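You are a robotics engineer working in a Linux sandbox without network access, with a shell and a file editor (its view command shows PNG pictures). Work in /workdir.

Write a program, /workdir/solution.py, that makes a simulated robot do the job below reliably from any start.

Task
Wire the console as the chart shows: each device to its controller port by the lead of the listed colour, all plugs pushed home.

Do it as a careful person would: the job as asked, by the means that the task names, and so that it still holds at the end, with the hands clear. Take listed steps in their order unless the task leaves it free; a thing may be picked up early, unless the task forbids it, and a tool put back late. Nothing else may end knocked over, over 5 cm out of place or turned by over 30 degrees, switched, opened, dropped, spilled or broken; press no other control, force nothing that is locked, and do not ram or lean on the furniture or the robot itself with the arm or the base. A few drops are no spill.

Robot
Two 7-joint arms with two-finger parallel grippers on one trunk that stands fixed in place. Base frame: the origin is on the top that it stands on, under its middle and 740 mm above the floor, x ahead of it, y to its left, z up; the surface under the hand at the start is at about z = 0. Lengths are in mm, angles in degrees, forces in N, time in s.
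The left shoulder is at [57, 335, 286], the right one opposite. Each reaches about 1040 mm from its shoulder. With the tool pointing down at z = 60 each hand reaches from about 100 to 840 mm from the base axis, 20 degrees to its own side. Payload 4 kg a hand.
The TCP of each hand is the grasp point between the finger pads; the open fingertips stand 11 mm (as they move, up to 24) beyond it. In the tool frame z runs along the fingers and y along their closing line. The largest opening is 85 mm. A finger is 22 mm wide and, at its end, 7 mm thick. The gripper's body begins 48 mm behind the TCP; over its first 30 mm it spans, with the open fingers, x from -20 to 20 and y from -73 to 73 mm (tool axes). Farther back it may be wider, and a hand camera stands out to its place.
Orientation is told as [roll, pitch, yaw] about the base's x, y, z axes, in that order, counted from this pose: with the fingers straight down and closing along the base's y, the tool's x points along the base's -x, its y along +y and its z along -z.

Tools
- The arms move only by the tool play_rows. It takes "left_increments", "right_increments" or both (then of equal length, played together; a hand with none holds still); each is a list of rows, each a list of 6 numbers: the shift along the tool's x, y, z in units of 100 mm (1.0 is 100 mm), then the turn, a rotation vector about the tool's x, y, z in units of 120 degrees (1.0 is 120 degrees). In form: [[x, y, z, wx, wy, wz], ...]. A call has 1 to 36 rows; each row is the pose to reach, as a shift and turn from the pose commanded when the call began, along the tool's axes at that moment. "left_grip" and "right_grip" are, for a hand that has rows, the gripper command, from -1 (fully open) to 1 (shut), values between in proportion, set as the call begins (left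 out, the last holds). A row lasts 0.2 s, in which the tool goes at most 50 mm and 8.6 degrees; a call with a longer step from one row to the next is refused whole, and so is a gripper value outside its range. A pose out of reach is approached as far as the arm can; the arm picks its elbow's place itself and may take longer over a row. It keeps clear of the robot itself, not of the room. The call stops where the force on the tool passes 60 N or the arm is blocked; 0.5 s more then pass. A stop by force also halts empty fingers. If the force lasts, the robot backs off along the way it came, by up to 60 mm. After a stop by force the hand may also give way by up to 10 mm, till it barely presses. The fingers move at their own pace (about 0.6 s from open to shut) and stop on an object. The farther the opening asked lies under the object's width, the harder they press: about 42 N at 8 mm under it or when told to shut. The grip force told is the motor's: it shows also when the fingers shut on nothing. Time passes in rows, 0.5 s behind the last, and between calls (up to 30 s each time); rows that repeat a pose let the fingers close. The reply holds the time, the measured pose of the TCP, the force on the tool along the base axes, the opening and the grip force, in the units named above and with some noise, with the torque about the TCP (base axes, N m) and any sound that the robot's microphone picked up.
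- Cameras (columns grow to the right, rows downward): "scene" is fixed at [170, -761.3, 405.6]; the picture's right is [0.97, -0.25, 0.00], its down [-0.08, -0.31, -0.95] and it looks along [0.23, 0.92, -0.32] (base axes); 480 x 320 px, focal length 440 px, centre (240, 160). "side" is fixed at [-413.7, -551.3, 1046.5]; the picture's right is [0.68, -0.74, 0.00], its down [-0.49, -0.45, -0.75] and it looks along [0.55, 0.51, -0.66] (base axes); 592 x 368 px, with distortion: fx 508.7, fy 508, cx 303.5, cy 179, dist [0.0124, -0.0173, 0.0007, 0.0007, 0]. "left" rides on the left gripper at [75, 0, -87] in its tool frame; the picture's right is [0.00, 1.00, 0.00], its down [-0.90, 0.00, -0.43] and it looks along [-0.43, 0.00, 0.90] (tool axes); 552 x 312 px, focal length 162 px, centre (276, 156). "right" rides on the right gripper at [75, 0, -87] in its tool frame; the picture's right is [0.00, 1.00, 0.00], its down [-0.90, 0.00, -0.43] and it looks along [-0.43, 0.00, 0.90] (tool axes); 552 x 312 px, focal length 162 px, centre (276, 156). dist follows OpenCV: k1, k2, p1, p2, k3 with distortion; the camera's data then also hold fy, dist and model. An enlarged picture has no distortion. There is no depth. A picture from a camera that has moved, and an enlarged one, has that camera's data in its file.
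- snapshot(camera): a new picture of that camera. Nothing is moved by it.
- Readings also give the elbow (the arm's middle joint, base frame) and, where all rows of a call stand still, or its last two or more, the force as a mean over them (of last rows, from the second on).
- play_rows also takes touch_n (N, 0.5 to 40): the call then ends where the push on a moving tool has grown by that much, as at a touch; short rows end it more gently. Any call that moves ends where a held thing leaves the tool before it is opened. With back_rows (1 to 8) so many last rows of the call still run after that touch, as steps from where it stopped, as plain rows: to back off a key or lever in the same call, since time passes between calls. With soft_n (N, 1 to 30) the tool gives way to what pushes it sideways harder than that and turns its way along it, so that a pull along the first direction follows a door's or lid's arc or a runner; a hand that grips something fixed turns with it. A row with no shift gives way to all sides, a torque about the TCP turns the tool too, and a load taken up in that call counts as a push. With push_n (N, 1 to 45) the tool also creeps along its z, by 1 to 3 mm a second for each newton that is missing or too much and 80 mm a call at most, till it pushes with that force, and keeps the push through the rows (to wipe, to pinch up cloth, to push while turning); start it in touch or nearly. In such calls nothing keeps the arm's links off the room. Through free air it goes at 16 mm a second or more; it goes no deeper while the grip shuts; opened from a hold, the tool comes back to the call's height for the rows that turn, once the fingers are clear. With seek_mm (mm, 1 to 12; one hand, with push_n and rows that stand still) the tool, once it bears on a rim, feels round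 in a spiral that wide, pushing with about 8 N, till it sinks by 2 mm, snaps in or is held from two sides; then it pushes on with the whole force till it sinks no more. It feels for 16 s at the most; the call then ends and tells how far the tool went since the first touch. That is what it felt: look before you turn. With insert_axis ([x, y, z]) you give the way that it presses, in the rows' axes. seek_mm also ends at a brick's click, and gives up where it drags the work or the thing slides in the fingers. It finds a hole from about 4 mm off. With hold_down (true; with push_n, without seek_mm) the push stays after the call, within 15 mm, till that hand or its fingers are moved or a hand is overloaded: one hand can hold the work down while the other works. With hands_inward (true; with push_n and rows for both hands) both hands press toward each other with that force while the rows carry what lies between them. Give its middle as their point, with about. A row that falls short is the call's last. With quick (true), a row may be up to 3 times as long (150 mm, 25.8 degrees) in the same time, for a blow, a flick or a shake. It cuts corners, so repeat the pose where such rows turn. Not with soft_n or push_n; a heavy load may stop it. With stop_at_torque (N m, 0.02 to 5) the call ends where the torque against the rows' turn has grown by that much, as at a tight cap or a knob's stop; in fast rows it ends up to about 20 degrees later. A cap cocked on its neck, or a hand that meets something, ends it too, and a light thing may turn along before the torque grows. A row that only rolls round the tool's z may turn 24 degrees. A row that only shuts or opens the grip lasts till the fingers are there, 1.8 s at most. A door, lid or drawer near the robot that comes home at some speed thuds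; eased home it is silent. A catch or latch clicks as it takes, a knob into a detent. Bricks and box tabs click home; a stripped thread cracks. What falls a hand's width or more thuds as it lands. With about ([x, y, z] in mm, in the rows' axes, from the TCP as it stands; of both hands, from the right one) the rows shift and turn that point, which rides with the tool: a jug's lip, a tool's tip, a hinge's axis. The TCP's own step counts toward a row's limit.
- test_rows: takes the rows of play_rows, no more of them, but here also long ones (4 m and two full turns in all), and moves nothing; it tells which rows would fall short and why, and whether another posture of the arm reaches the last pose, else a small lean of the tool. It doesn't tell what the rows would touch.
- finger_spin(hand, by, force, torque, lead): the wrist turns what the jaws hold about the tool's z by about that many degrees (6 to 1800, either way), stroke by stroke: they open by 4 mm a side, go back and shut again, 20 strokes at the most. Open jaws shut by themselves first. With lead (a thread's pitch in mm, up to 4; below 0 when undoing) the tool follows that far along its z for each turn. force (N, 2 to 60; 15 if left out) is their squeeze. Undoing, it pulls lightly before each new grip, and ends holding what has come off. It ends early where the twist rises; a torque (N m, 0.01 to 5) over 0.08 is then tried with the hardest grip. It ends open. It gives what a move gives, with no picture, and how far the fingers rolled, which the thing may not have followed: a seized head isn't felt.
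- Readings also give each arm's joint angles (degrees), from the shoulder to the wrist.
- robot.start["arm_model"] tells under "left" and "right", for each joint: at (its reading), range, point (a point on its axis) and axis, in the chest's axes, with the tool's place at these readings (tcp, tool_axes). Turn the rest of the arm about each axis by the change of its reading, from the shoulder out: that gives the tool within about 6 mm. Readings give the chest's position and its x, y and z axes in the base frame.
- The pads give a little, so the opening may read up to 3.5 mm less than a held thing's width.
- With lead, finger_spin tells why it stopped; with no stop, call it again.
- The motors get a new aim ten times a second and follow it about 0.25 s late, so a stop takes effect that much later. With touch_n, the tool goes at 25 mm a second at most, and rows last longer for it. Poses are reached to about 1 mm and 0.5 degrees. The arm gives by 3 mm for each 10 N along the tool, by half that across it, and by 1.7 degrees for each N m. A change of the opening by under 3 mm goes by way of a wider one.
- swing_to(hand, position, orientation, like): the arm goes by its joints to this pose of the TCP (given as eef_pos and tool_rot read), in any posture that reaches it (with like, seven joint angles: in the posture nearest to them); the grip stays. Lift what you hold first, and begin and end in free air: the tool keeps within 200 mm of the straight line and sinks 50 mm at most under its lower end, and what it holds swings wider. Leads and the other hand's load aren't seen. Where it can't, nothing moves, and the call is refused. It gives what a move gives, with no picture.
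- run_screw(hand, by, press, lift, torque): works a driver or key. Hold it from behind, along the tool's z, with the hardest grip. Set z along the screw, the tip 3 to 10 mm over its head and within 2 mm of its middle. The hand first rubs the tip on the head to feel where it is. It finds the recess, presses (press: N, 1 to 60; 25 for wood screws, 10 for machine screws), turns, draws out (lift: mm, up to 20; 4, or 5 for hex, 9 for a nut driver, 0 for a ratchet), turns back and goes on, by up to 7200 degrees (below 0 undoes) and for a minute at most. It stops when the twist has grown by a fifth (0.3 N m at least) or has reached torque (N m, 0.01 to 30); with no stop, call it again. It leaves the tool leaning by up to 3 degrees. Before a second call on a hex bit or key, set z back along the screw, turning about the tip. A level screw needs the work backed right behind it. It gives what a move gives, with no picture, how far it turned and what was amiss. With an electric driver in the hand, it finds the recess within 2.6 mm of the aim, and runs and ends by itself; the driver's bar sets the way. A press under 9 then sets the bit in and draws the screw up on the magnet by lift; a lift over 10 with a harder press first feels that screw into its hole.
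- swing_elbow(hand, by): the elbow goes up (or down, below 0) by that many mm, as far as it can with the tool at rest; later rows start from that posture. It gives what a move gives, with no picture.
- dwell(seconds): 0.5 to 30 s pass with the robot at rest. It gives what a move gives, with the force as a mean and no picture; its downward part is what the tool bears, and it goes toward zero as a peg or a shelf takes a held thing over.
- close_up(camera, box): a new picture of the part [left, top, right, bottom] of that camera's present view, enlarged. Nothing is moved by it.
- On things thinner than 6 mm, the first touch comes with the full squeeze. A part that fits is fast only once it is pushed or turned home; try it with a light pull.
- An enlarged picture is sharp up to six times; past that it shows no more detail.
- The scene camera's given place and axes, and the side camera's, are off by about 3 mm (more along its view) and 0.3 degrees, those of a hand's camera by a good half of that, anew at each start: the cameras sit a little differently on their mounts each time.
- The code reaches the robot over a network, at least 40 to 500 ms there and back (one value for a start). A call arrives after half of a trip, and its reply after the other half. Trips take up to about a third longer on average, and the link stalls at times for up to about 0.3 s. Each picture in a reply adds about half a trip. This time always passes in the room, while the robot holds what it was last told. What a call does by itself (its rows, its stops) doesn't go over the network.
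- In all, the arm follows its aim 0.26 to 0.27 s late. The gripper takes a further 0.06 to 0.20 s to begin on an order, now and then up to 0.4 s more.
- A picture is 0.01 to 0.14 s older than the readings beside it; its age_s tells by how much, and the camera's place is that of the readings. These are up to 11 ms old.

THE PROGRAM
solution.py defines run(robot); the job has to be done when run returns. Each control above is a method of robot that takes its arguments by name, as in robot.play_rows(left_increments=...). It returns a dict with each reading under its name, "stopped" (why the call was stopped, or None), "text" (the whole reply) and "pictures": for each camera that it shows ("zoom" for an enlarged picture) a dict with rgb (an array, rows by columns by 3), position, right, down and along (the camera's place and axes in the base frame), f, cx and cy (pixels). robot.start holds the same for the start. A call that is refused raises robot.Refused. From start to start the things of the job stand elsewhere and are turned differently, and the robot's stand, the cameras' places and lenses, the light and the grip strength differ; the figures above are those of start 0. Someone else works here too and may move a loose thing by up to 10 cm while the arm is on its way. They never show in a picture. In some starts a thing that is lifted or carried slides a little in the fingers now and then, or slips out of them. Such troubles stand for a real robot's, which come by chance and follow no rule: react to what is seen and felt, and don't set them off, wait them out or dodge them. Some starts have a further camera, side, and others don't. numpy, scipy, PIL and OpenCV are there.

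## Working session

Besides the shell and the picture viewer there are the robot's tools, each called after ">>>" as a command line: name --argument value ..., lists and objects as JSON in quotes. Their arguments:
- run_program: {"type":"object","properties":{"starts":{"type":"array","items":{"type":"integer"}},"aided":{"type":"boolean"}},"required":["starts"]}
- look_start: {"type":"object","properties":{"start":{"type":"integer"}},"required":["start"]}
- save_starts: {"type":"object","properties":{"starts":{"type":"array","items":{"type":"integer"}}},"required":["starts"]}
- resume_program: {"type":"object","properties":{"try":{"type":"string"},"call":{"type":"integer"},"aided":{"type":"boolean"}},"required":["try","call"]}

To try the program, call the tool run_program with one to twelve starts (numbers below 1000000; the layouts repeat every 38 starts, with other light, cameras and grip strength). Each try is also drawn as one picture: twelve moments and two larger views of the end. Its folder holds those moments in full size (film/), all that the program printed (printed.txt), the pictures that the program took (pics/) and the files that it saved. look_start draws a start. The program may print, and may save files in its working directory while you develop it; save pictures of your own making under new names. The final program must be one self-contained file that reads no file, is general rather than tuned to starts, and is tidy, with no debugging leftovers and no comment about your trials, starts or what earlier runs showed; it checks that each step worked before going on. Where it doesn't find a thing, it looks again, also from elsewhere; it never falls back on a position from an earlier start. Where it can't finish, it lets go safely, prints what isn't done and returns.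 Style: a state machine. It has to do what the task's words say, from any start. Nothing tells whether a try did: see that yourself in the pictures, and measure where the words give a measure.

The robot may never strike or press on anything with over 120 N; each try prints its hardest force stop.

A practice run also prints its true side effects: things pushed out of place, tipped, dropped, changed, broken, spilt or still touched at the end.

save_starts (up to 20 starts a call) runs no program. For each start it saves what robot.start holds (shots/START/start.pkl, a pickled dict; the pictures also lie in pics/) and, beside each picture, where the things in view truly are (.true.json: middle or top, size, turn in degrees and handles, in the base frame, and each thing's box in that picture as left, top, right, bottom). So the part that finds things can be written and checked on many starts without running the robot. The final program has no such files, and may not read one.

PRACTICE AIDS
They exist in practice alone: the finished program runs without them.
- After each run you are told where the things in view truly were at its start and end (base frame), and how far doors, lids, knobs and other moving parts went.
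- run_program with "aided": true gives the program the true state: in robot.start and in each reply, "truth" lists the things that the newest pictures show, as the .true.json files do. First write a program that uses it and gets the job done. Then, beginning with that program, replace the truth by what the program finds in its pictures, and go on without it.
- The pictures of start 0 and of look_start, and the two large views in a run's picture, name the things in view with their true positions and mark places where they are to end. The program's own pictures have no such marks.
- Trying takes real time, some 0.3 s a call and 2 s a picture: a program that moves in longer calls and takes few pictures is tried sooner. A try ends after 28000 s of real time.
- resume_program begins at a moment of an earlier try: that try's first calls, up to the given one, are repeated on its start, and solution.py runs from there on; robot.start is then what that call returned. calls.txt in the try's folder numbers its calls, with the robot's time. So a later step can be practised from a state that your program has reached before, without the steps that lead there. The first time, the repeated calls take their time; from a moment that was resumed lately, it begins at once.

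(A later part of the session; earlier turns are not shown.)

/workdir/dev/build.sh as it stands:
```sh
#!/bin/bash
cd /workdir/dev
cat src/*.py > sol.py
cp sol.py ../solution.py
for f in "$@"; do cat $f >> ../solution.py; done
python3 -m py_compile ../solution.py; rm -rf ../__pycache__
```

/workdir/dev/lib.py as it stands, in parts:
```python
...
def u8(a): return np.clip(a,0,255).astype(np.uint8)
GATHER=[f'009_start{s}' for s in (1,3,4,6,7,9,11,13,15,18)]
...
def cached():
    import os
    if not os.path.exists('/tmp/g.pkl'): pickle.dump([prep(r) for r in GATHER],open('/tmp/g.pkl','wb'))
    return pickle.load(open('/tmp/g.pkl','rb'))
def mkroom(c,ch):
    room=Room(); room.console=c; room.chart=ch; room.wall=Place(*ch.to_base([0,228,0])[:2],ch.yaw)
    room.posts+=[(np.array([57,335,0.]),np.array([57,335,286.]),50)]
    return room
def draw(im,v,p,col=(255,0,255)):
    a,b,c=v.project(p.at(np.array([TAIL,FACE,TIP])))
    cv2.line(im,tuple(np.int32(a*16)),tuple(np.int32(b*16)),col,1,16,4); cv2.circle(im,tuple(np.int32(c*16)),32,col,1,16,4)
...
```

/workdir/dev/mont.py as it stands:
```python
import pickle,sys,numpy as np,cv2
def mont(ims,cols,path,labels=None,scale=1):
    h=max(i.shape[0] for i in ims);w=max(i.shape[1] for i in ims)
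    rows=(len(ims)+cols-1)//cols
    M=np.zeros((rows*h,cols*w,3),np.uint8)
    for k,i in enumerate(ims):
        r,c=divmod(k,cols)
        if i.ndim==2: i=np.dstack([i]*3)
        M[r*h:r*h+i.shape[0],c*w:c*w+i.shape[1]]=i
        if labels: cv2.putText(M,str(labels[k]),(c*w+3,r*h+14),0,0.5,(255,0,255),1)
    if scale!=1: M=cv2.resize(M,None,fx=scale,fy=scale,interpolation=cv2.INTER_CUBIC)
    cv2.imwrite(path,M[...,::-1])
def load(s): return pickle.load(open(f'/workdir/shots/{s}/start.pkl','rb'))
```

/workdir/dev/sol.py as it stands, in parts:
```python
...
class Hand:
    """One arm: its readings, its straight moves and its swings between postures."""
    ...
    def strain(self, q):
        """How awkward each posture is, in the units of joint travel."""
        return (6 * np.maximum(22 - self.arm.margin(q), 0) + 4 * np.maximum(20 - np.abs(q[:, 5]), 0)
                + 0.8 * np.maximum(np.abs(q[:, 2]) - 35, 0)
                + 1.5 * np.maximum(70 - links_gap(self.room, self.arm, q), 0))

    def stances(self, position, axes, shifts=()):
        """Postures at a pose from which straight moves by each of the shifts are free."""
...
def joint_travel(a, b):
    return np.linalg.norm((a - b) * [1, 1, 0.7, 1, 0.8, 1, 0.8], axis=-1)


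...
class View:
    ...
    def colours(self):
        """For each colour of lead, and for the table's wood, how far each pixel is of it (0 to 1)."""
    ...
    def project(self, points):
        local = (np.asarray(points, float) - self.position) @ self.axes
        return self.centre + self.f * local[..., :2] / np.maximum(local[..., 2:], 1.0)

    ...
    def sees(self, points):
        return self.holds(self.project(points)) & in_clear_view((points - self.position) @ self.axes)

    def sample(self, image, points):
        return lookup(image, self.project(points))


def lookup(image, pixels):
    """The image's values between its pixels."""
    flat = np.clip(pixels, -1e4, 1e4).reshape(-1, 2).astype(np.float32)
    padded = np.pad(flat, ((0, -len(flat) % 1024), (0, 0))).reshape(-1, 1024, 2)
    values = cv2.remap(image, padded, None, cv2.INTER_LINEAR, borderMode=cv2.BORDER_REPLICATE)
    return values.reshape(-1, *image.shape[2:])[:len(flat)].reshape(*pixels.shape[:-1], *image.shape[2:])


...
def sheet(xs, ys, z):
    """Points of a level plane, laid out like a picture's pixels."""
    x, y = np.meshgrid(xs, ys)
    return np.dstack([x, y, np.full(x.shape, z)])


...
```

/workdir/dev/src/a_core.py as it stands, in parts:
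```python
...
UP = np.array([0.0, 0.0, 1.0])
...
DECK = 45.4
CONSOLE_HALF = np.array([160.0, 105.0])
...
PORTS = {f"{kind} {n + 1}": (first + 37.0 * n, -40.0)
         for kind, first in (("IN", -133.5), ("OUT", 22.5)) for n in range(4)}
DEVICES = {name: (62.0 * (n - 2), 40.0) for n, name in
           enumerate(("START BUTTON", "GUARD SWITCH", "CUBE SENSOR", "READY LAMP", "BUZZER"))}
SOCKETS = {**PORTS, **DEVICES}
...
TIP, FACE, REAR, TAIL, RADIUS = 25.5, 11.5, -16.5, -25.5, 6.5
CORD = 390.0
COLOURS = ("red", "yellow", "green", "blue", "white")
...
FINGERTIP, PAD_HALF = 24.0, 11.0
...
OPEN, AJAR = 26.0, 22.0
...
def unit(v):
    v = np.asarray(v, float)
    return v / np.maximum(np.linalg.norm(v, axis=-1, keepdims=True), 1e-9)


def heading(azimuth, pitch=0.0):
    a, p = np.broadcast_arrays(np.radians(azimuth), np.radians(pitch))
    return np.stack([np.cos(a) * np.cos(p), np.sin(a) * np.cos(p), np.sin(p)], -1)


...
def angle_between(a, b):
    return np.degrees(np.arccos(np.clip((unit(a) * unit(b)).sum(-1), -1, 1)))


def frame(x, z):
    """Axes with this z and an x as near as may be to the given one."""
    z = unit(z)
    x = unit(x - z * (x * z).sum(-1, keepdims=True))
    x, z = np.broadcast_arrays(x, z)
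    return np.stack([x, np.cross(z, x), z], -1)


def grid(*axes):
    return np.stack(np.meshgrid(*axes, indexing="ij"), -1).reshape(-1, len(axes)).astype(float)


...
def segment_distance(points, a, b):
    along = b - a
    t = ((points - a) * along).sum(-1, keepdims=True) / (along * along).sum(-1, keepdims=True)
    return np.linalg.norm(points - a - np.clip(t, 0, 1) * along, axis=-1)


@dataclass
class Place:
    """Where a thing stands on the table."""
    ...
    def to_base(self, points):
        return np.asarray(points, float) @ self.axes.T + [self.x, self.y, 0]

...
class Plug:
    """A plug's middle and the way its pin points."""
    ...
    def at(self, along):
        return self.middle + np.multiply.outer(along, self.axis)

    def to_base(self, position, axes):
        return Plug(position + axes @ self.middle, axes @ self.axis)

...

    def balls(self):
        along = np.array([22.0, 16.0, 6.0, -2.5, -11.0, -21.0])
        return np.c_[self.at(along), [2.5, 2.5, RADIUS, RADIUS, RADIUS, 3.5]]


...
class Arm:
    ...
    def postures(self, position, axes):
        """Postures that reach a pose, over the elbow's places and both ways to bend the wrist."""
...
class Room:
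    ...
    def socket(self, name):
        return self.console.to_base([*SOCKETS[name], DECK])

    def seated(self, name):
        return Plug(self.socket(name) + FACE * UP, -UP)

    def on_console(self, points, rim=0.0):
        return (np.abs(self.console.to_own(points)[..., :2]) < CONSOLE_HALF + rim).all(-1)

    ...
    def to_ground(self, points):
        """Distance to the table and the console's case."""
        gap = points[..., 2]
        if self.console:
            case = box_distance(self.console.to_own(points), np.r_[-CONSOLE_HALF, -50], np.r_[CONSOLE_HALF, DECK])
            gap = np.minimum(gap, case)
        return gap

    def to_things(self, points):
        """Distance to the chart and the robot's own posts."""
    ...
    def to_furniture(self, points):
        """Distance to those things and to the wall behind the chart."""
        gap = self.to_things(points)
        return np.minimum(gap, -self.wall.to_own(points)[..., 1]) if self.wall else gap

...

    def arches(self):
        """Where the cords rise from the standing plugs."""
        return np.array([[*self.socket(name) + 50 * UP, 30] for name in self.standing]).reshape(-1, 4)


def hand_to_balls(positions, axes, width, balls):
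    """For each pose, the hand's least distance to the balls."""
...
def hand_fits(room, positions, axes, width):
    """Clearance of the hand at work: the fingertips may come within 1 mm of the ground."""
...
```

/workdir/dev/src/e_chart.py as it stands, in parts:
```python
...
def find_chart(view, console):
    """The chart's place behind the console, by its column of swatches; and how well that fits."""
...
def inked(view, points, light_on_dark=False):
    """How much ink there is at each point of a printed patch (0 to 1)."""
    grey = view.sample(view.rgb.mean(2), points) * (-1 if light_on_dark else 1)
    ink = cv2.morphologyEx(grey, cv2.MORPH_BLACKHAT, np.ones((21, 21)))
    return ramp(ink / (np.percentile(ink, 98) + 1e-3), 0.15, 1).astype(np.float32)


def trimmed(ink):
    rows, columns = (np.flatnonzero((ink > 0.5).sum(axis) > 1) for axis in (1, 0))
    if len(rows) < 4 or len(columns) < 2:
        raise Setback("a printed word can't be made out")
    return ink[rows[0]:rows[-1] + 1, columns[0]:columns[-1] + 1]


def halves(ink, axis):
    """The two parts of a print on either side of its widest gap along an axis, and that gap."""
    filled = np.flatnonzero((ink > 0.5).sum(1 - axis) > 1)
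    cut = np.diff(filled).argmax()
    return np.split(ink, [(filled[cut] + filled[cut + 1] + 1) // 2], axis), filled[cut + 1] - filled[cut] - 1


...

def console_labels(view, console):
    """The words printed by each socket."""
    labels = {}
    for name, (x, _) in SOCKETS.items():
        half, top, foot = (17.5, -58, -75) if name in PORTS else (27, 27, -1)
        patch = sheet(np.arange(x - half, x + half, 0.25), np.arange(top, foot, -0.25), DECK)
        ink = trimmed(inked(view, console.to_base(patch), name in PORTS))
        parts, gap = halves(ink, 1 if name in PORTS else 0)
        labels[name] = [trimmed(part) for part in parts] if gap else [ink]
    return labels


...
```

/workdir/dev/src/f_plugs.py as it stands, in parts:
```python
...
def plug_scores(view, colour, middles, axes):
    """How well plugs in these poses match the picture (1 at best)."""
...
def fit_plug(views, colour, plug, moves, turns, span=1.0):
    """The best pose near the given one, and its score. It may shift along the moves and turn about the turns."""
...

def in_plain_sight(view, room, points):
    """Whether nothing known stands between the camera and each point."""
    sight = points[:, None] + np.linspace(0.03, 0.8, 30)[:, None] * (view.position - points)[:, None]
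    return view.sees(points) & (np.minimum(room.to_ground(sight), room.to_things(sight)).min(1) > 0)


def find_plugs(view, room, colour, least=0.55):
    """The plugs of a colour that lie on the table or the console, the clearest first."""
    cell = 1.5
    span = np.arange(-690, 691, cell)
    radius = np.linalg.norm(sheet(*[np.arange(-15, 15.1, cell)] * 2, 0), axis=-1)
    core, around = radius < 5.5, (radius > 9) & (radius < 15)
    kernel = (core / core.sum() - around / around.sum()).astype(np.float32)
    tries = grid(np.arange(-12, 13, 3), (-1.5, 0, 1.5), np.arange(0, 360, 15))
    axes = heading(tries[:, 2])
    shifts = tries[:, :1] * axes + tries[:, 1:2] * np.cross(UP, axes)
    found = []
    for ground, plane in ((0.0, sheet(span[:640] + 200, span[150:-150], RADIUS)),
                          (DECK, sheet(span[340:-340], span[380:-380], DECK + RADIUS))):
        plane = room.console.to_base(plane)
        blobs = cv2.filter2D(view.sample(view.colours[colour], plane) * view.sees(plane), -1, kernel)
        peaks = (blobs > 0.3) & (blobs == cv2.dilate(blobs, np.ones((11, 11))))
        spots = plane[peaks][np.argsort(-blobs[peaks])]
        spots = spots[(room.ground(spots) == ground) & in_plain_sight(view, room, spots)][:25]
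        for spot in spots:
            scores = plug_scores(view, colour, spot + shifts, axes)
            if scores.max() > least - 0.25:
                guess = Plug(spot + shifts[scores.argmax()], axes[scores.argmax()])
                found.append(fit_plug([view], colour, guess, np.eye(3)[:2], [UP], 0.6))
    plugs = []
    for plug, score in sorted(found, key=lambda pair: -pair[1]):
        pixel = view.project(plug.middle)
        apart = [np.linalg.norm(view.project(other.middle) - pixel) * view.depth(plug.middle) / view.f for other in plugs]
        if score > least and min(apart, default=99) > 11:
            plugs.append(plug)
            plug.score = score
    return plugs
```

```bash
cd /workdir/dev; python3 - <<'EOF'
s=open('src/e_chart.py').read()
s=s.replace('''def console_labels(view, console):
    """The words printed by each socket."""
    labels = {}
    for name, (x, _) in SOCKETS.items():
        half, top, foot = (17.5, -58, -75) if name in PORTS else (27, 27, -1)
        patch = sheet(np.arange(x - half, x + half, 0.25), np.arange(top, foot, -0.25), DECK)
        ink = trimmed(inked(view, console.to_base(patch), name in PORTS))
        parts, gap = halves(ink, 1 if name in PORTS else 0)
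        labels[name] = [trimmed(part) for part in parts] if gap else [ink]
    return labels
''','''def label_patch(console, name):
    """The points of the console's deck that bear a socket's label."""
    half, top, foot = (17.5, -58, -75) if name in PORTS else (27, 27, -1)
    return console.to_base(sheet(SOCKETS[name][0] + np.arange(-half, half, 0.25), np.arange(top, foot, -0.25), DECK))


def label_words(view, console, name):
    ink = trimmed(inked(view, label_patch(console, name), name in PORTS))
    parts, gap = halves(ink, 1 if name in PORTS else 0)
    return [trimmed(part) for part in parts] if gap else [ink]
''')
open('src/e_chart.py','w').write(s)
s=open('src/f_plugs.py').read()
i=s.index('def in_plain_sight')
s=s[:i]+'''def in_plain_sight(view, room, points):
    """Whether nothing known stands between the camera and each point."""
    sight = points[:, None] + np.linspace(0.03, 0.8, 30)[:, None] * (view.position - points)[:, None]
    balls = room.fixed_balls()
    past = segment_distance(balls[:, :3], points[:, None], view.position) - balls[:, 3]
    return (view.sees(points) & (past.min(1) > 0)
            & (np.minimum(room.to_ground(sight), room.to_things(sight)).min(1) > 0))


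def find_plugs(view, room):
    """For each colour, the plugs that lie on the table or the console, the clearest first."""
    cell = 1.5
    radius = np.linalg.norm(sheet(*[np.arange(-15, 15.1, cell)] * 2, 0), axis=-1)
    core, around = radius < 5.5, (radius > 9) & (radius < 15)
    kernel = (core / core.sum() - around / around.sum()).astype(np.float32)
    tries = grid(np.arange(-12, 13, 3), (-1.5, 0, 1.5), np.arange(0, 360, 15))
    axes = heading(tries[:, 2])
    shifts = tries[:, :1] * axes + tries[:, 1:2] * np.cross(UP, axes)
    found = []
    for ground, (length, width) in ((0.0, (650, 450)), (DECK, CONSOLE_HALF + 15)):
        plane = room.console.to_base(sheet(np.arange(-length, length, cell), np.arange(-width, width, cell), ground + RADIUS))
        pixels, seen = view.project(plane), view.sees(plane)
        for colour in COLOURS:
            if colour == "white" and ground:
                continue
            blobs = cv2.filter2D(lookup(view.colours[colour], pixels) * seen, -1, kernel)
            peaks = (blobs > 0.36) & (blobs == cv2.dilate(blobs, np.ones((11, 11))))
            spots = plane[peaks][np.argsort(-blobs[peaks])]
            for spot in spots[(room.ground(spots) == ground) & in_plain_sight(view, room, spots)][:15]:
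                scores = plug_scores(view, colour, spot + shifts, axes)
                if scores.max() > 0.4:
                    guess = Plug(spot + shifts[scores.argmax()], axes[scores.argmax()])
                    found.append((colour, *fit_plug([view], colour, guess, np.eye(3)[:2], [UP], 0.6)))
    plugs = {colour: [] for colour in COLOURS}
    for colour, plug, score in sorted(found, key=lambda entry: -entry[2]):
        others = [other.at(np.array([-32.0, -20, -8, 4])) for other in plugs[colour]]
        apart = [segment_distance(other, view.position, plug.middle).min() for other in others]
        if score > (0.7 if colour == "white" else 0.6) and min(apart, default=99) > 9:
            plugs[colour].append(plug)
    return plugs


def clutter(view, room, points):
    """How far each point on the ground is covered by a lead, as the picture shows it."""
    painted = np.max([view.sample(view.colours[name], points) for name in COLOURS if name != "white"], 0)
    white = view.sample(view.colours["white"], points) * ~room.on_console(points, 10)
    return np.maximum(painted, white) * view.sees(points)
'''
open('src/f_plugs.py','w').write(s)
s=open('src/a_core.py').read()
i=s.index('    def balls(self):\n        """The devices'); j=s.index('    def arches')
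s=s[:i]+'''    def fixed_balls(self):
        """The devices and the standing plugs, as rows of centre and radius."""
        if not self.console:
            return np.zeros((0, 4))
        tops = np.array([[x + dx, 82 + dy, DECK + 8] for x, _ in DEVICES.values() for dx, dy in grid((-9, 9), (-6, 6))])
        devices = np.c_[self.console.to_base(tops), np.full(len(tops), 10.0)]
        return np.vstack([devices] + [self.seated(name).balls() for name in self.standing])

    def balls(self):
        return np.vstack([self.fixed_balls()] + [plug.balls() for plug in self.lying])

'''+s[j:]
s=s.replace('''    return np.linalg.norm(points - a - np.clip(t, 0, 1) * along, axis=-1)''','''    return np.linalg.norm(points - a - np.clip(t, 0, 1) * along, axis=-1)''')
s=s.replace("@dataclass\nclass Plug","@dataclass(eq=False)\nclass Plug")
open('src/a_core.py','w').write(s)
EOF
cat > src/g_plan.py <<'EOF'


# ---------------------------------------------------------------- planning

PLUGGING_SLANTS = (35, 30, 42, 50)
CARRYING_SLANTS = (90, 70, 110, 50, 130, 35, 145)
BITE, STANDOFF, DROP, LIFT, HOVER = 5.3, 70.0, 18.0, 75.0, 95.0


def grip_of(slant, flipped=False):
    """A plug in the tool frame, taken with the fingers at this angle to it and their tips just off the ground."""
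    acute = np.radians(min(slant, 180 - slant))
    if slant in PLUGGING_SLANTS and not flipped:
        corner = FACE - 4.4 - 2 * PAD_HALF * np.sin(acute)
    else:
        corner = (FACE + REAR) / 2 - np.sign(90.1 - slant) * min(BITE * (np.tan(acute) - 1 / np.tan(acute)) / 2, PAD_HALF)
    sine, cosine = np.sin(np.radians(slant)), np.cos(np.radians(slant))
    axis, up = np.array([sine, 0, cosine]), np.array([cosine, 0, -sine])
    middle = np.array([-PAD_HALF * np.sign(90.1 - slant), 0, FINGERTIP]) + BITE * up - corner * axis
    mirror = [-1 if flipped else 1, 1, 1]
    return Plug(middle * mirror, axis * mirror)


def taking_pose(plug, grip):
    """The hand's pose that holds a lying plug by this grip; also for many plugs at once."""
    axes = frame(-UP, plug.axis) @ frame(UP, grip.axis).T
    return plug.middle - axes @ grip.middle, axes


def seated_pose(socket, grip, side):
    """The hand's pose that has the held plug home in the socket, with the camera on the given side."""
    axes = frame(heading(side), -UP) @ frame(-UP, grip.axis).T
    return socket - axes @ grip.at(FACE), axes


def standoff(position, axes):
    """Where the hand waits before it takes a plug, which it sees from there just beyond the fingertips."""
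    back = unit(np.array([0.15, 0, 1]) if axes[2, 0] > 0.3 else np.array([0.45, 0, 1]))
    return position - STANDOFF * axes @ back + (DROP if axes[2, 0] > 0.3 else 0) * UP


@dataclass
class Step:
    """A pose of the hand at work, the postures to begin it from, and what speaks against each."""
    position: np.ndarray
    axes: np.ndarray
    postures: np.ndarray
    costs: np.ndarray


class Planner:
    """Chooses how to take, lay down and plug in."""

    def __init__(self, room, hand):
        self.room, self.hand = room, hand

    def taking(self, plug, grip, view=None):
        position, axes = taking_pose(plug, grip)
        wait = standoff(position, axes)
        path = np.vstack([position + np.outer([0, 0.5, 1, 2], DROP * UP), np.linspace(position + DROP * UP, wait, 4)])
        others, self.room.lying = self.room.lying, [p for p in self.room.lying if np.linalg.norm(p.middle - plug.middle) > 9]
        gap = hand_fits(self.room, path, np.tile(axes, (len(path), 1, 1)), OPEN).min()
        self.room.lying = others
        if gap < 0:
            return None
        q = self.hand.stances(wait, axes, [position - wait, position + LIFT * UP - wait])
        cost = 12 * max(4 - gap, 0) + 3 * max(-hand_to_balls(path[:1], axes[None], OPEN, self.room.arches())[0], 0)
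        if view:
            lowest = grip.to_base(position, axes).middle + plug.axis * ((axes @ [0, 0, FINGERTIP] + position - plug.middle) @ plug.axis)
            feet = lowest + grid(np.arange(-12, 9, 4), (-19, -15, -11, 11, 15, 19)) @ [plug.axis, axes[:, 1]] - 4.5 * UP
            cost += 1500 * clutter(view, self.room, feet).mean()
        return Step(position, axes, q, cost + self.hand.strain(q)) if len(q) else None

    def plugging(self, name, grip, cord_way):
        """The ways to bring a held plug home; its cord leaves on the side away from the camera."""
        steps = []
        for side in np.arange(0, 360, 15) + self.room.console.yaw:
            position, axes = seated_pose(self.room.socket(name), grip, side)
            path = position + np.array([0 * UP, 15 * UP, 30 * UP, HOVER * UP, -20 * axes[:, 2], -45 * axes[:, 2]])
            all_axes = np.tile(axes, (len(path), 1, 1))
            gap = hand_fits(self.room, path, all_axes, AJAR).min()
            if gap < 1:
                continue
            q = self.hand.stances(position + HOVER * UP, axes, [-HOVER * UP, -HOVER * UP - 45 * axes[:, 2]])
            brush = max(-hand_to_balls(path[:1], all_axes[:1], AJAR, self.room.arches())[0], 0)
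            cost = 12 * max(4 - gap, 0) + 3 * brush + 0.008 * angle_between(-heading(side), cord_way) ** 2
            if len(q):
                steps.append(Step(position, axes, q, cost + self.hand.strain(q)))
        return steps

    def ranked(self, steps, start, count=8):
        """The best few (cost, step, posture) from a posture on."""
        options = [(cost, step, q) for step in steps
                   for cost, q in zip(step.costs + joint_travel(step.postures, start), step.postures)]
        return sorted(options, key=lambda option: option[0])[:count]

    def direct(self, plugs, name, view, cord_way):
        """Ways to take one of the plugs so that it can be plugged in: (cost, plug, grip, step, posture)."""
        options = []
        for slant in PLUGGING_SLANTS:
            grip = grip_of(slant)
            takes = [(plug, step) for plug in plugs if (step := self.taking(plug, grip, view))]
            ends = self.plugging(name, grip, cord_way) if takes else []
            if not ends:
                continue
            end_postures, end_costs = np.vstack([s.postures for s in ends]), np.concatenate([s.costs for s in ends])
            for plug, step in takes:
                onward = (joint_travel(step.postures[:, None], end_postures) + end_costs).min(1)
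                costs = step.costs + onward + 0.3 * joint_travel(step.postures, self.hand.joints) + 5 * abs(slant - 35)
                options += [(cost, plug, grip, step, q) for cost, q in zip(costs, step.postures)]
        return sorted(options, key=lambda option: option[0])[:12]

    def aside(self, plugs, view):
        """Ways to take one of the plugs only to lay it down elsewhere."""
        options = []
        for plug, slant, flipped in itertools.product(plugs, CARRYING_SLANTS, (False, True)):
            grip = grip_of(slant, flipped)
            step = self.taking(plug, grip, view)
            if step:
                costs = step.costs + 0.3 * joint_travel(step.postures, self.hand.joints) + 2 * abs(slant - 90)
                options += [(cost, plug, grip, step, q) for cost, q in zip(costs, step.postures)]
        return sorted(options, key=lambda option: option[0])[:12]

    def layings(self, grip, views, anchor, origin, count=8):
        """Places to lay the held plug so that it can be taken at a slant: (step, plug as laid)."""
        room = self.room
        spots = room.console.to_base(grid(np.arange(-420, 331, 25), np.arange(-300, 301, 25), (RADIUS,)))
        spots = spots[(room.to_ground(spots + 10 * UP) > 16) & ~room.on_console(spots, 30) & (room.to_furniture(spots) > 50)]
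        patches = spots[:, None] + heading(np.arange(0, 360, 20)).repeat(3, 0) * np.tile([10, 22, 34], 18)[:, None] - 5 * UP
        free = np.max([view.sample(view.colours["wood"], patches) * view.sees(patches) for view in views], 0).mean(1)
        spots, free = spots[free > 0.7], free[free > 0.7]
        index, azimuth = grid(np.arange(len(spots)), np.arange(0, 360, 30)).T
        plugs, free = Plug(spots[index.astype(int)], heading(azimuth)), free[index.astype(int)]
        tails = plugs.middle + (TAIL - 35) * plugs.axis
        costs = (900 * (1 - free) + 0.5 * np.linalg.norm(plugs.middle - origin.middle, axis=1)
                 + 0.5 * angle_between(plugs.axis, origin.axis))
        if anchor is not None:
            costs += 6 * np.maximum(np.linalg.norm((tails - anchor)[:, :2], axis=1) - 0.55 * CORD, 0)
            costs[np.linalg.norm((tails - anchor)[:, :2], axis=1) > 0.75 * CORD] = np.inf
        retake = grip_of(PLUGGING_SLANTS[0])
        for way in (grip, retake):
            costs[hand_fits(room, *taking_pose(plugs, way), OPEN + 16) < 3] = np.inf
        found = []
        for k in np.argsort(costs)[:min(np.isfinite(costs).sum(), 250)]:
            plug = Plug(plugs.middle[k], plugs.axis[k])
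            later = self.taking(plug, retake)
            step = later and len(later.postures) > 2 and self.taking(plug, grip)
            if step:
                step.costs = step.costs + costs[k] + later.costs.min()
                found.append((step, plug))
                if len(found) == count:
                    break
        return found
EOF
cat > t_plan.py <<'EOF'
from lib import *
class R: pass
G=cached()
W=[('START BUTTON','green','IN 2'),('GUARD SWITCH','yellow','IN 4'),('IN 1','blue','CUBE SENSOR'),('READY LAMP','white','OUT 3'),('OUT 1','red','BUZZER')]
for (L,V,c,m),name in zip(G,GATHER):
    ch,sc=find_chart(V[1],c); room=mkroom(c,ch); v=V[6]; r=R(); r.start=L[0][2]
    h=Hand(r,'left',room); h.reply=[o for n,k,o,t in L if 'left_eef_pos' in o][-1]; pl=Planner(room,h)
    t=time.time(); P=find_plugs(v,room); s=f'{name} {time.time()-t:.1f} {[len(x) for x in P.values()]}'; t=time.time()
    for a,col,b in W:
        room.lying=sum(P.values(),[])
        o=pl.direct(P[col],a,v,-c.axes[:,0])
        if o: s+=f' | {col[0]} {o[0][0]:.0f} th{angle_between(o[0][2].axis,UP):.0f}'
        else:
            o=pl.aside(P[col],v); s+=f' | {col[0]} aside'
            if o:
                la=pl.layings(o[0][2],[v],None,o[0][1]); s+=f' {o[0][0]:.0f} th{angle_between(o[0][2].axis,UP):.0f} {len(la)}'
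        room.standing[a]=col; s+=f' n{len(pl.plugging(b,grip_of(35),-c.axes[:,0]))}'; room.standing[b]=col; P[col]=[]
    print(s,round(time.time()-t,1))
EOF
./build.sh; python3 t_plan.py
```

```text
009_start1 0.8 [2, 2, 2, 2, 2] | g 270 th35 n17 | y aside 239 th130 8 n18 | b 418 th35 n11 | w 288 th35 n21 | r 316 th30 n12 14.0
009_start3 0.8 [2, 2, 2, 2, 3] | g 258 th42 n13 | y 193 th35 n14 | b 367 th35 n8 | w 177 th35 n13 | r 272 th35 n10 11.7
009_start4 0.8 [2, 2, 2, 2, 2] | g 187 th35 n15 | y 202 th35 n17 | b 329 th35 n8 | w 191 th35 n19 | r aside n11 10.3
009_start6 0.7 [2, 2, 2, 2, 2] | g 187 th35 n15 | y 213 th35 n17 | b 346 th35 n9 | w 200 th35 n19 | r 265 th35 n13 12.8
009_start7 0.9 [2, 2, 2, 2, 2] | g 243 th35 n16 | y 321 th30 n17 | b 327 th35 n10 | w 324 th35 n21 | r 296 th30 n15 13.0
009_start9 0.9 [2, 2, 2, 2, 3] | g 248 th42 n14 | y 234 th35 n15 | b 252 th35 n9 | w 211 th35 n15 | r 261 th35 n12 10.8
009_start11 0.7 [2, 2, 2, 2, 2] | g 200 th35 n17 | y 198 th35 n15 | b aside 146 th90 8 n8 | w 166 th35 n12 | r 312 th42 n8 10.2
009_start13 0.7 [2, 2, 2, 2, 2] | g 259 th35 n17 | y 288 th35 n18 | b 374 th42 n14 | w 260 th35 n22 | r 315 th35 n14 13.2
009_start15 0.9 [2, 2, 2, 2, 2] | g 186 th35 n17 | y 182 th35 n16 | b 372 th42 n9 | w 190 th35 n13 | r 255 th35 n7 14.6
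009_start18 1.0 [2, 2, 2, 2, 2] | g aside 121 th110 8 n12 | y 248 th35 n14 | b 463 th35 n9 | w 270 th35 n16 | r 303 th35 n11 14.7
```

```bash
cd /workdir/dev; cat > t_x.py <<'EOF'
from lib import *
I=[]
for k in (1,5):
    L,V,c,m=cached()[k]
    ch,sc=find_chart(V[1],c); room=mkroom(c,ch); v=V[6]; P=find_plugs(v,room); im=u8(v.rgb)
    for p in sum(P.values(),[]): draw(im,v,p)
    print([(p.middle,plug_scores(v,'white',p.middle[None],p.axis[None])) for p in P['white']]); I.append(im)
mont(I,2,'../view/a.png')
EOF
python3 t_x.py
```

```text
[(array([317.62, 429.8 ,   6.5 ]), array([0.89])), (array([351.35, 448.75,   6.5 ]), array([0.85])), (array([488.67, 253.72,   6.5 ]), array([0.78]))]
[(array([322.88, 383.2 ,   6.5 ]), array([0.9])), (array([357.79, 383.44,   6.5 ]), array([0.9])), (array([109.38, 669.7 ,   6.5 ]), array([0.7]))]
```

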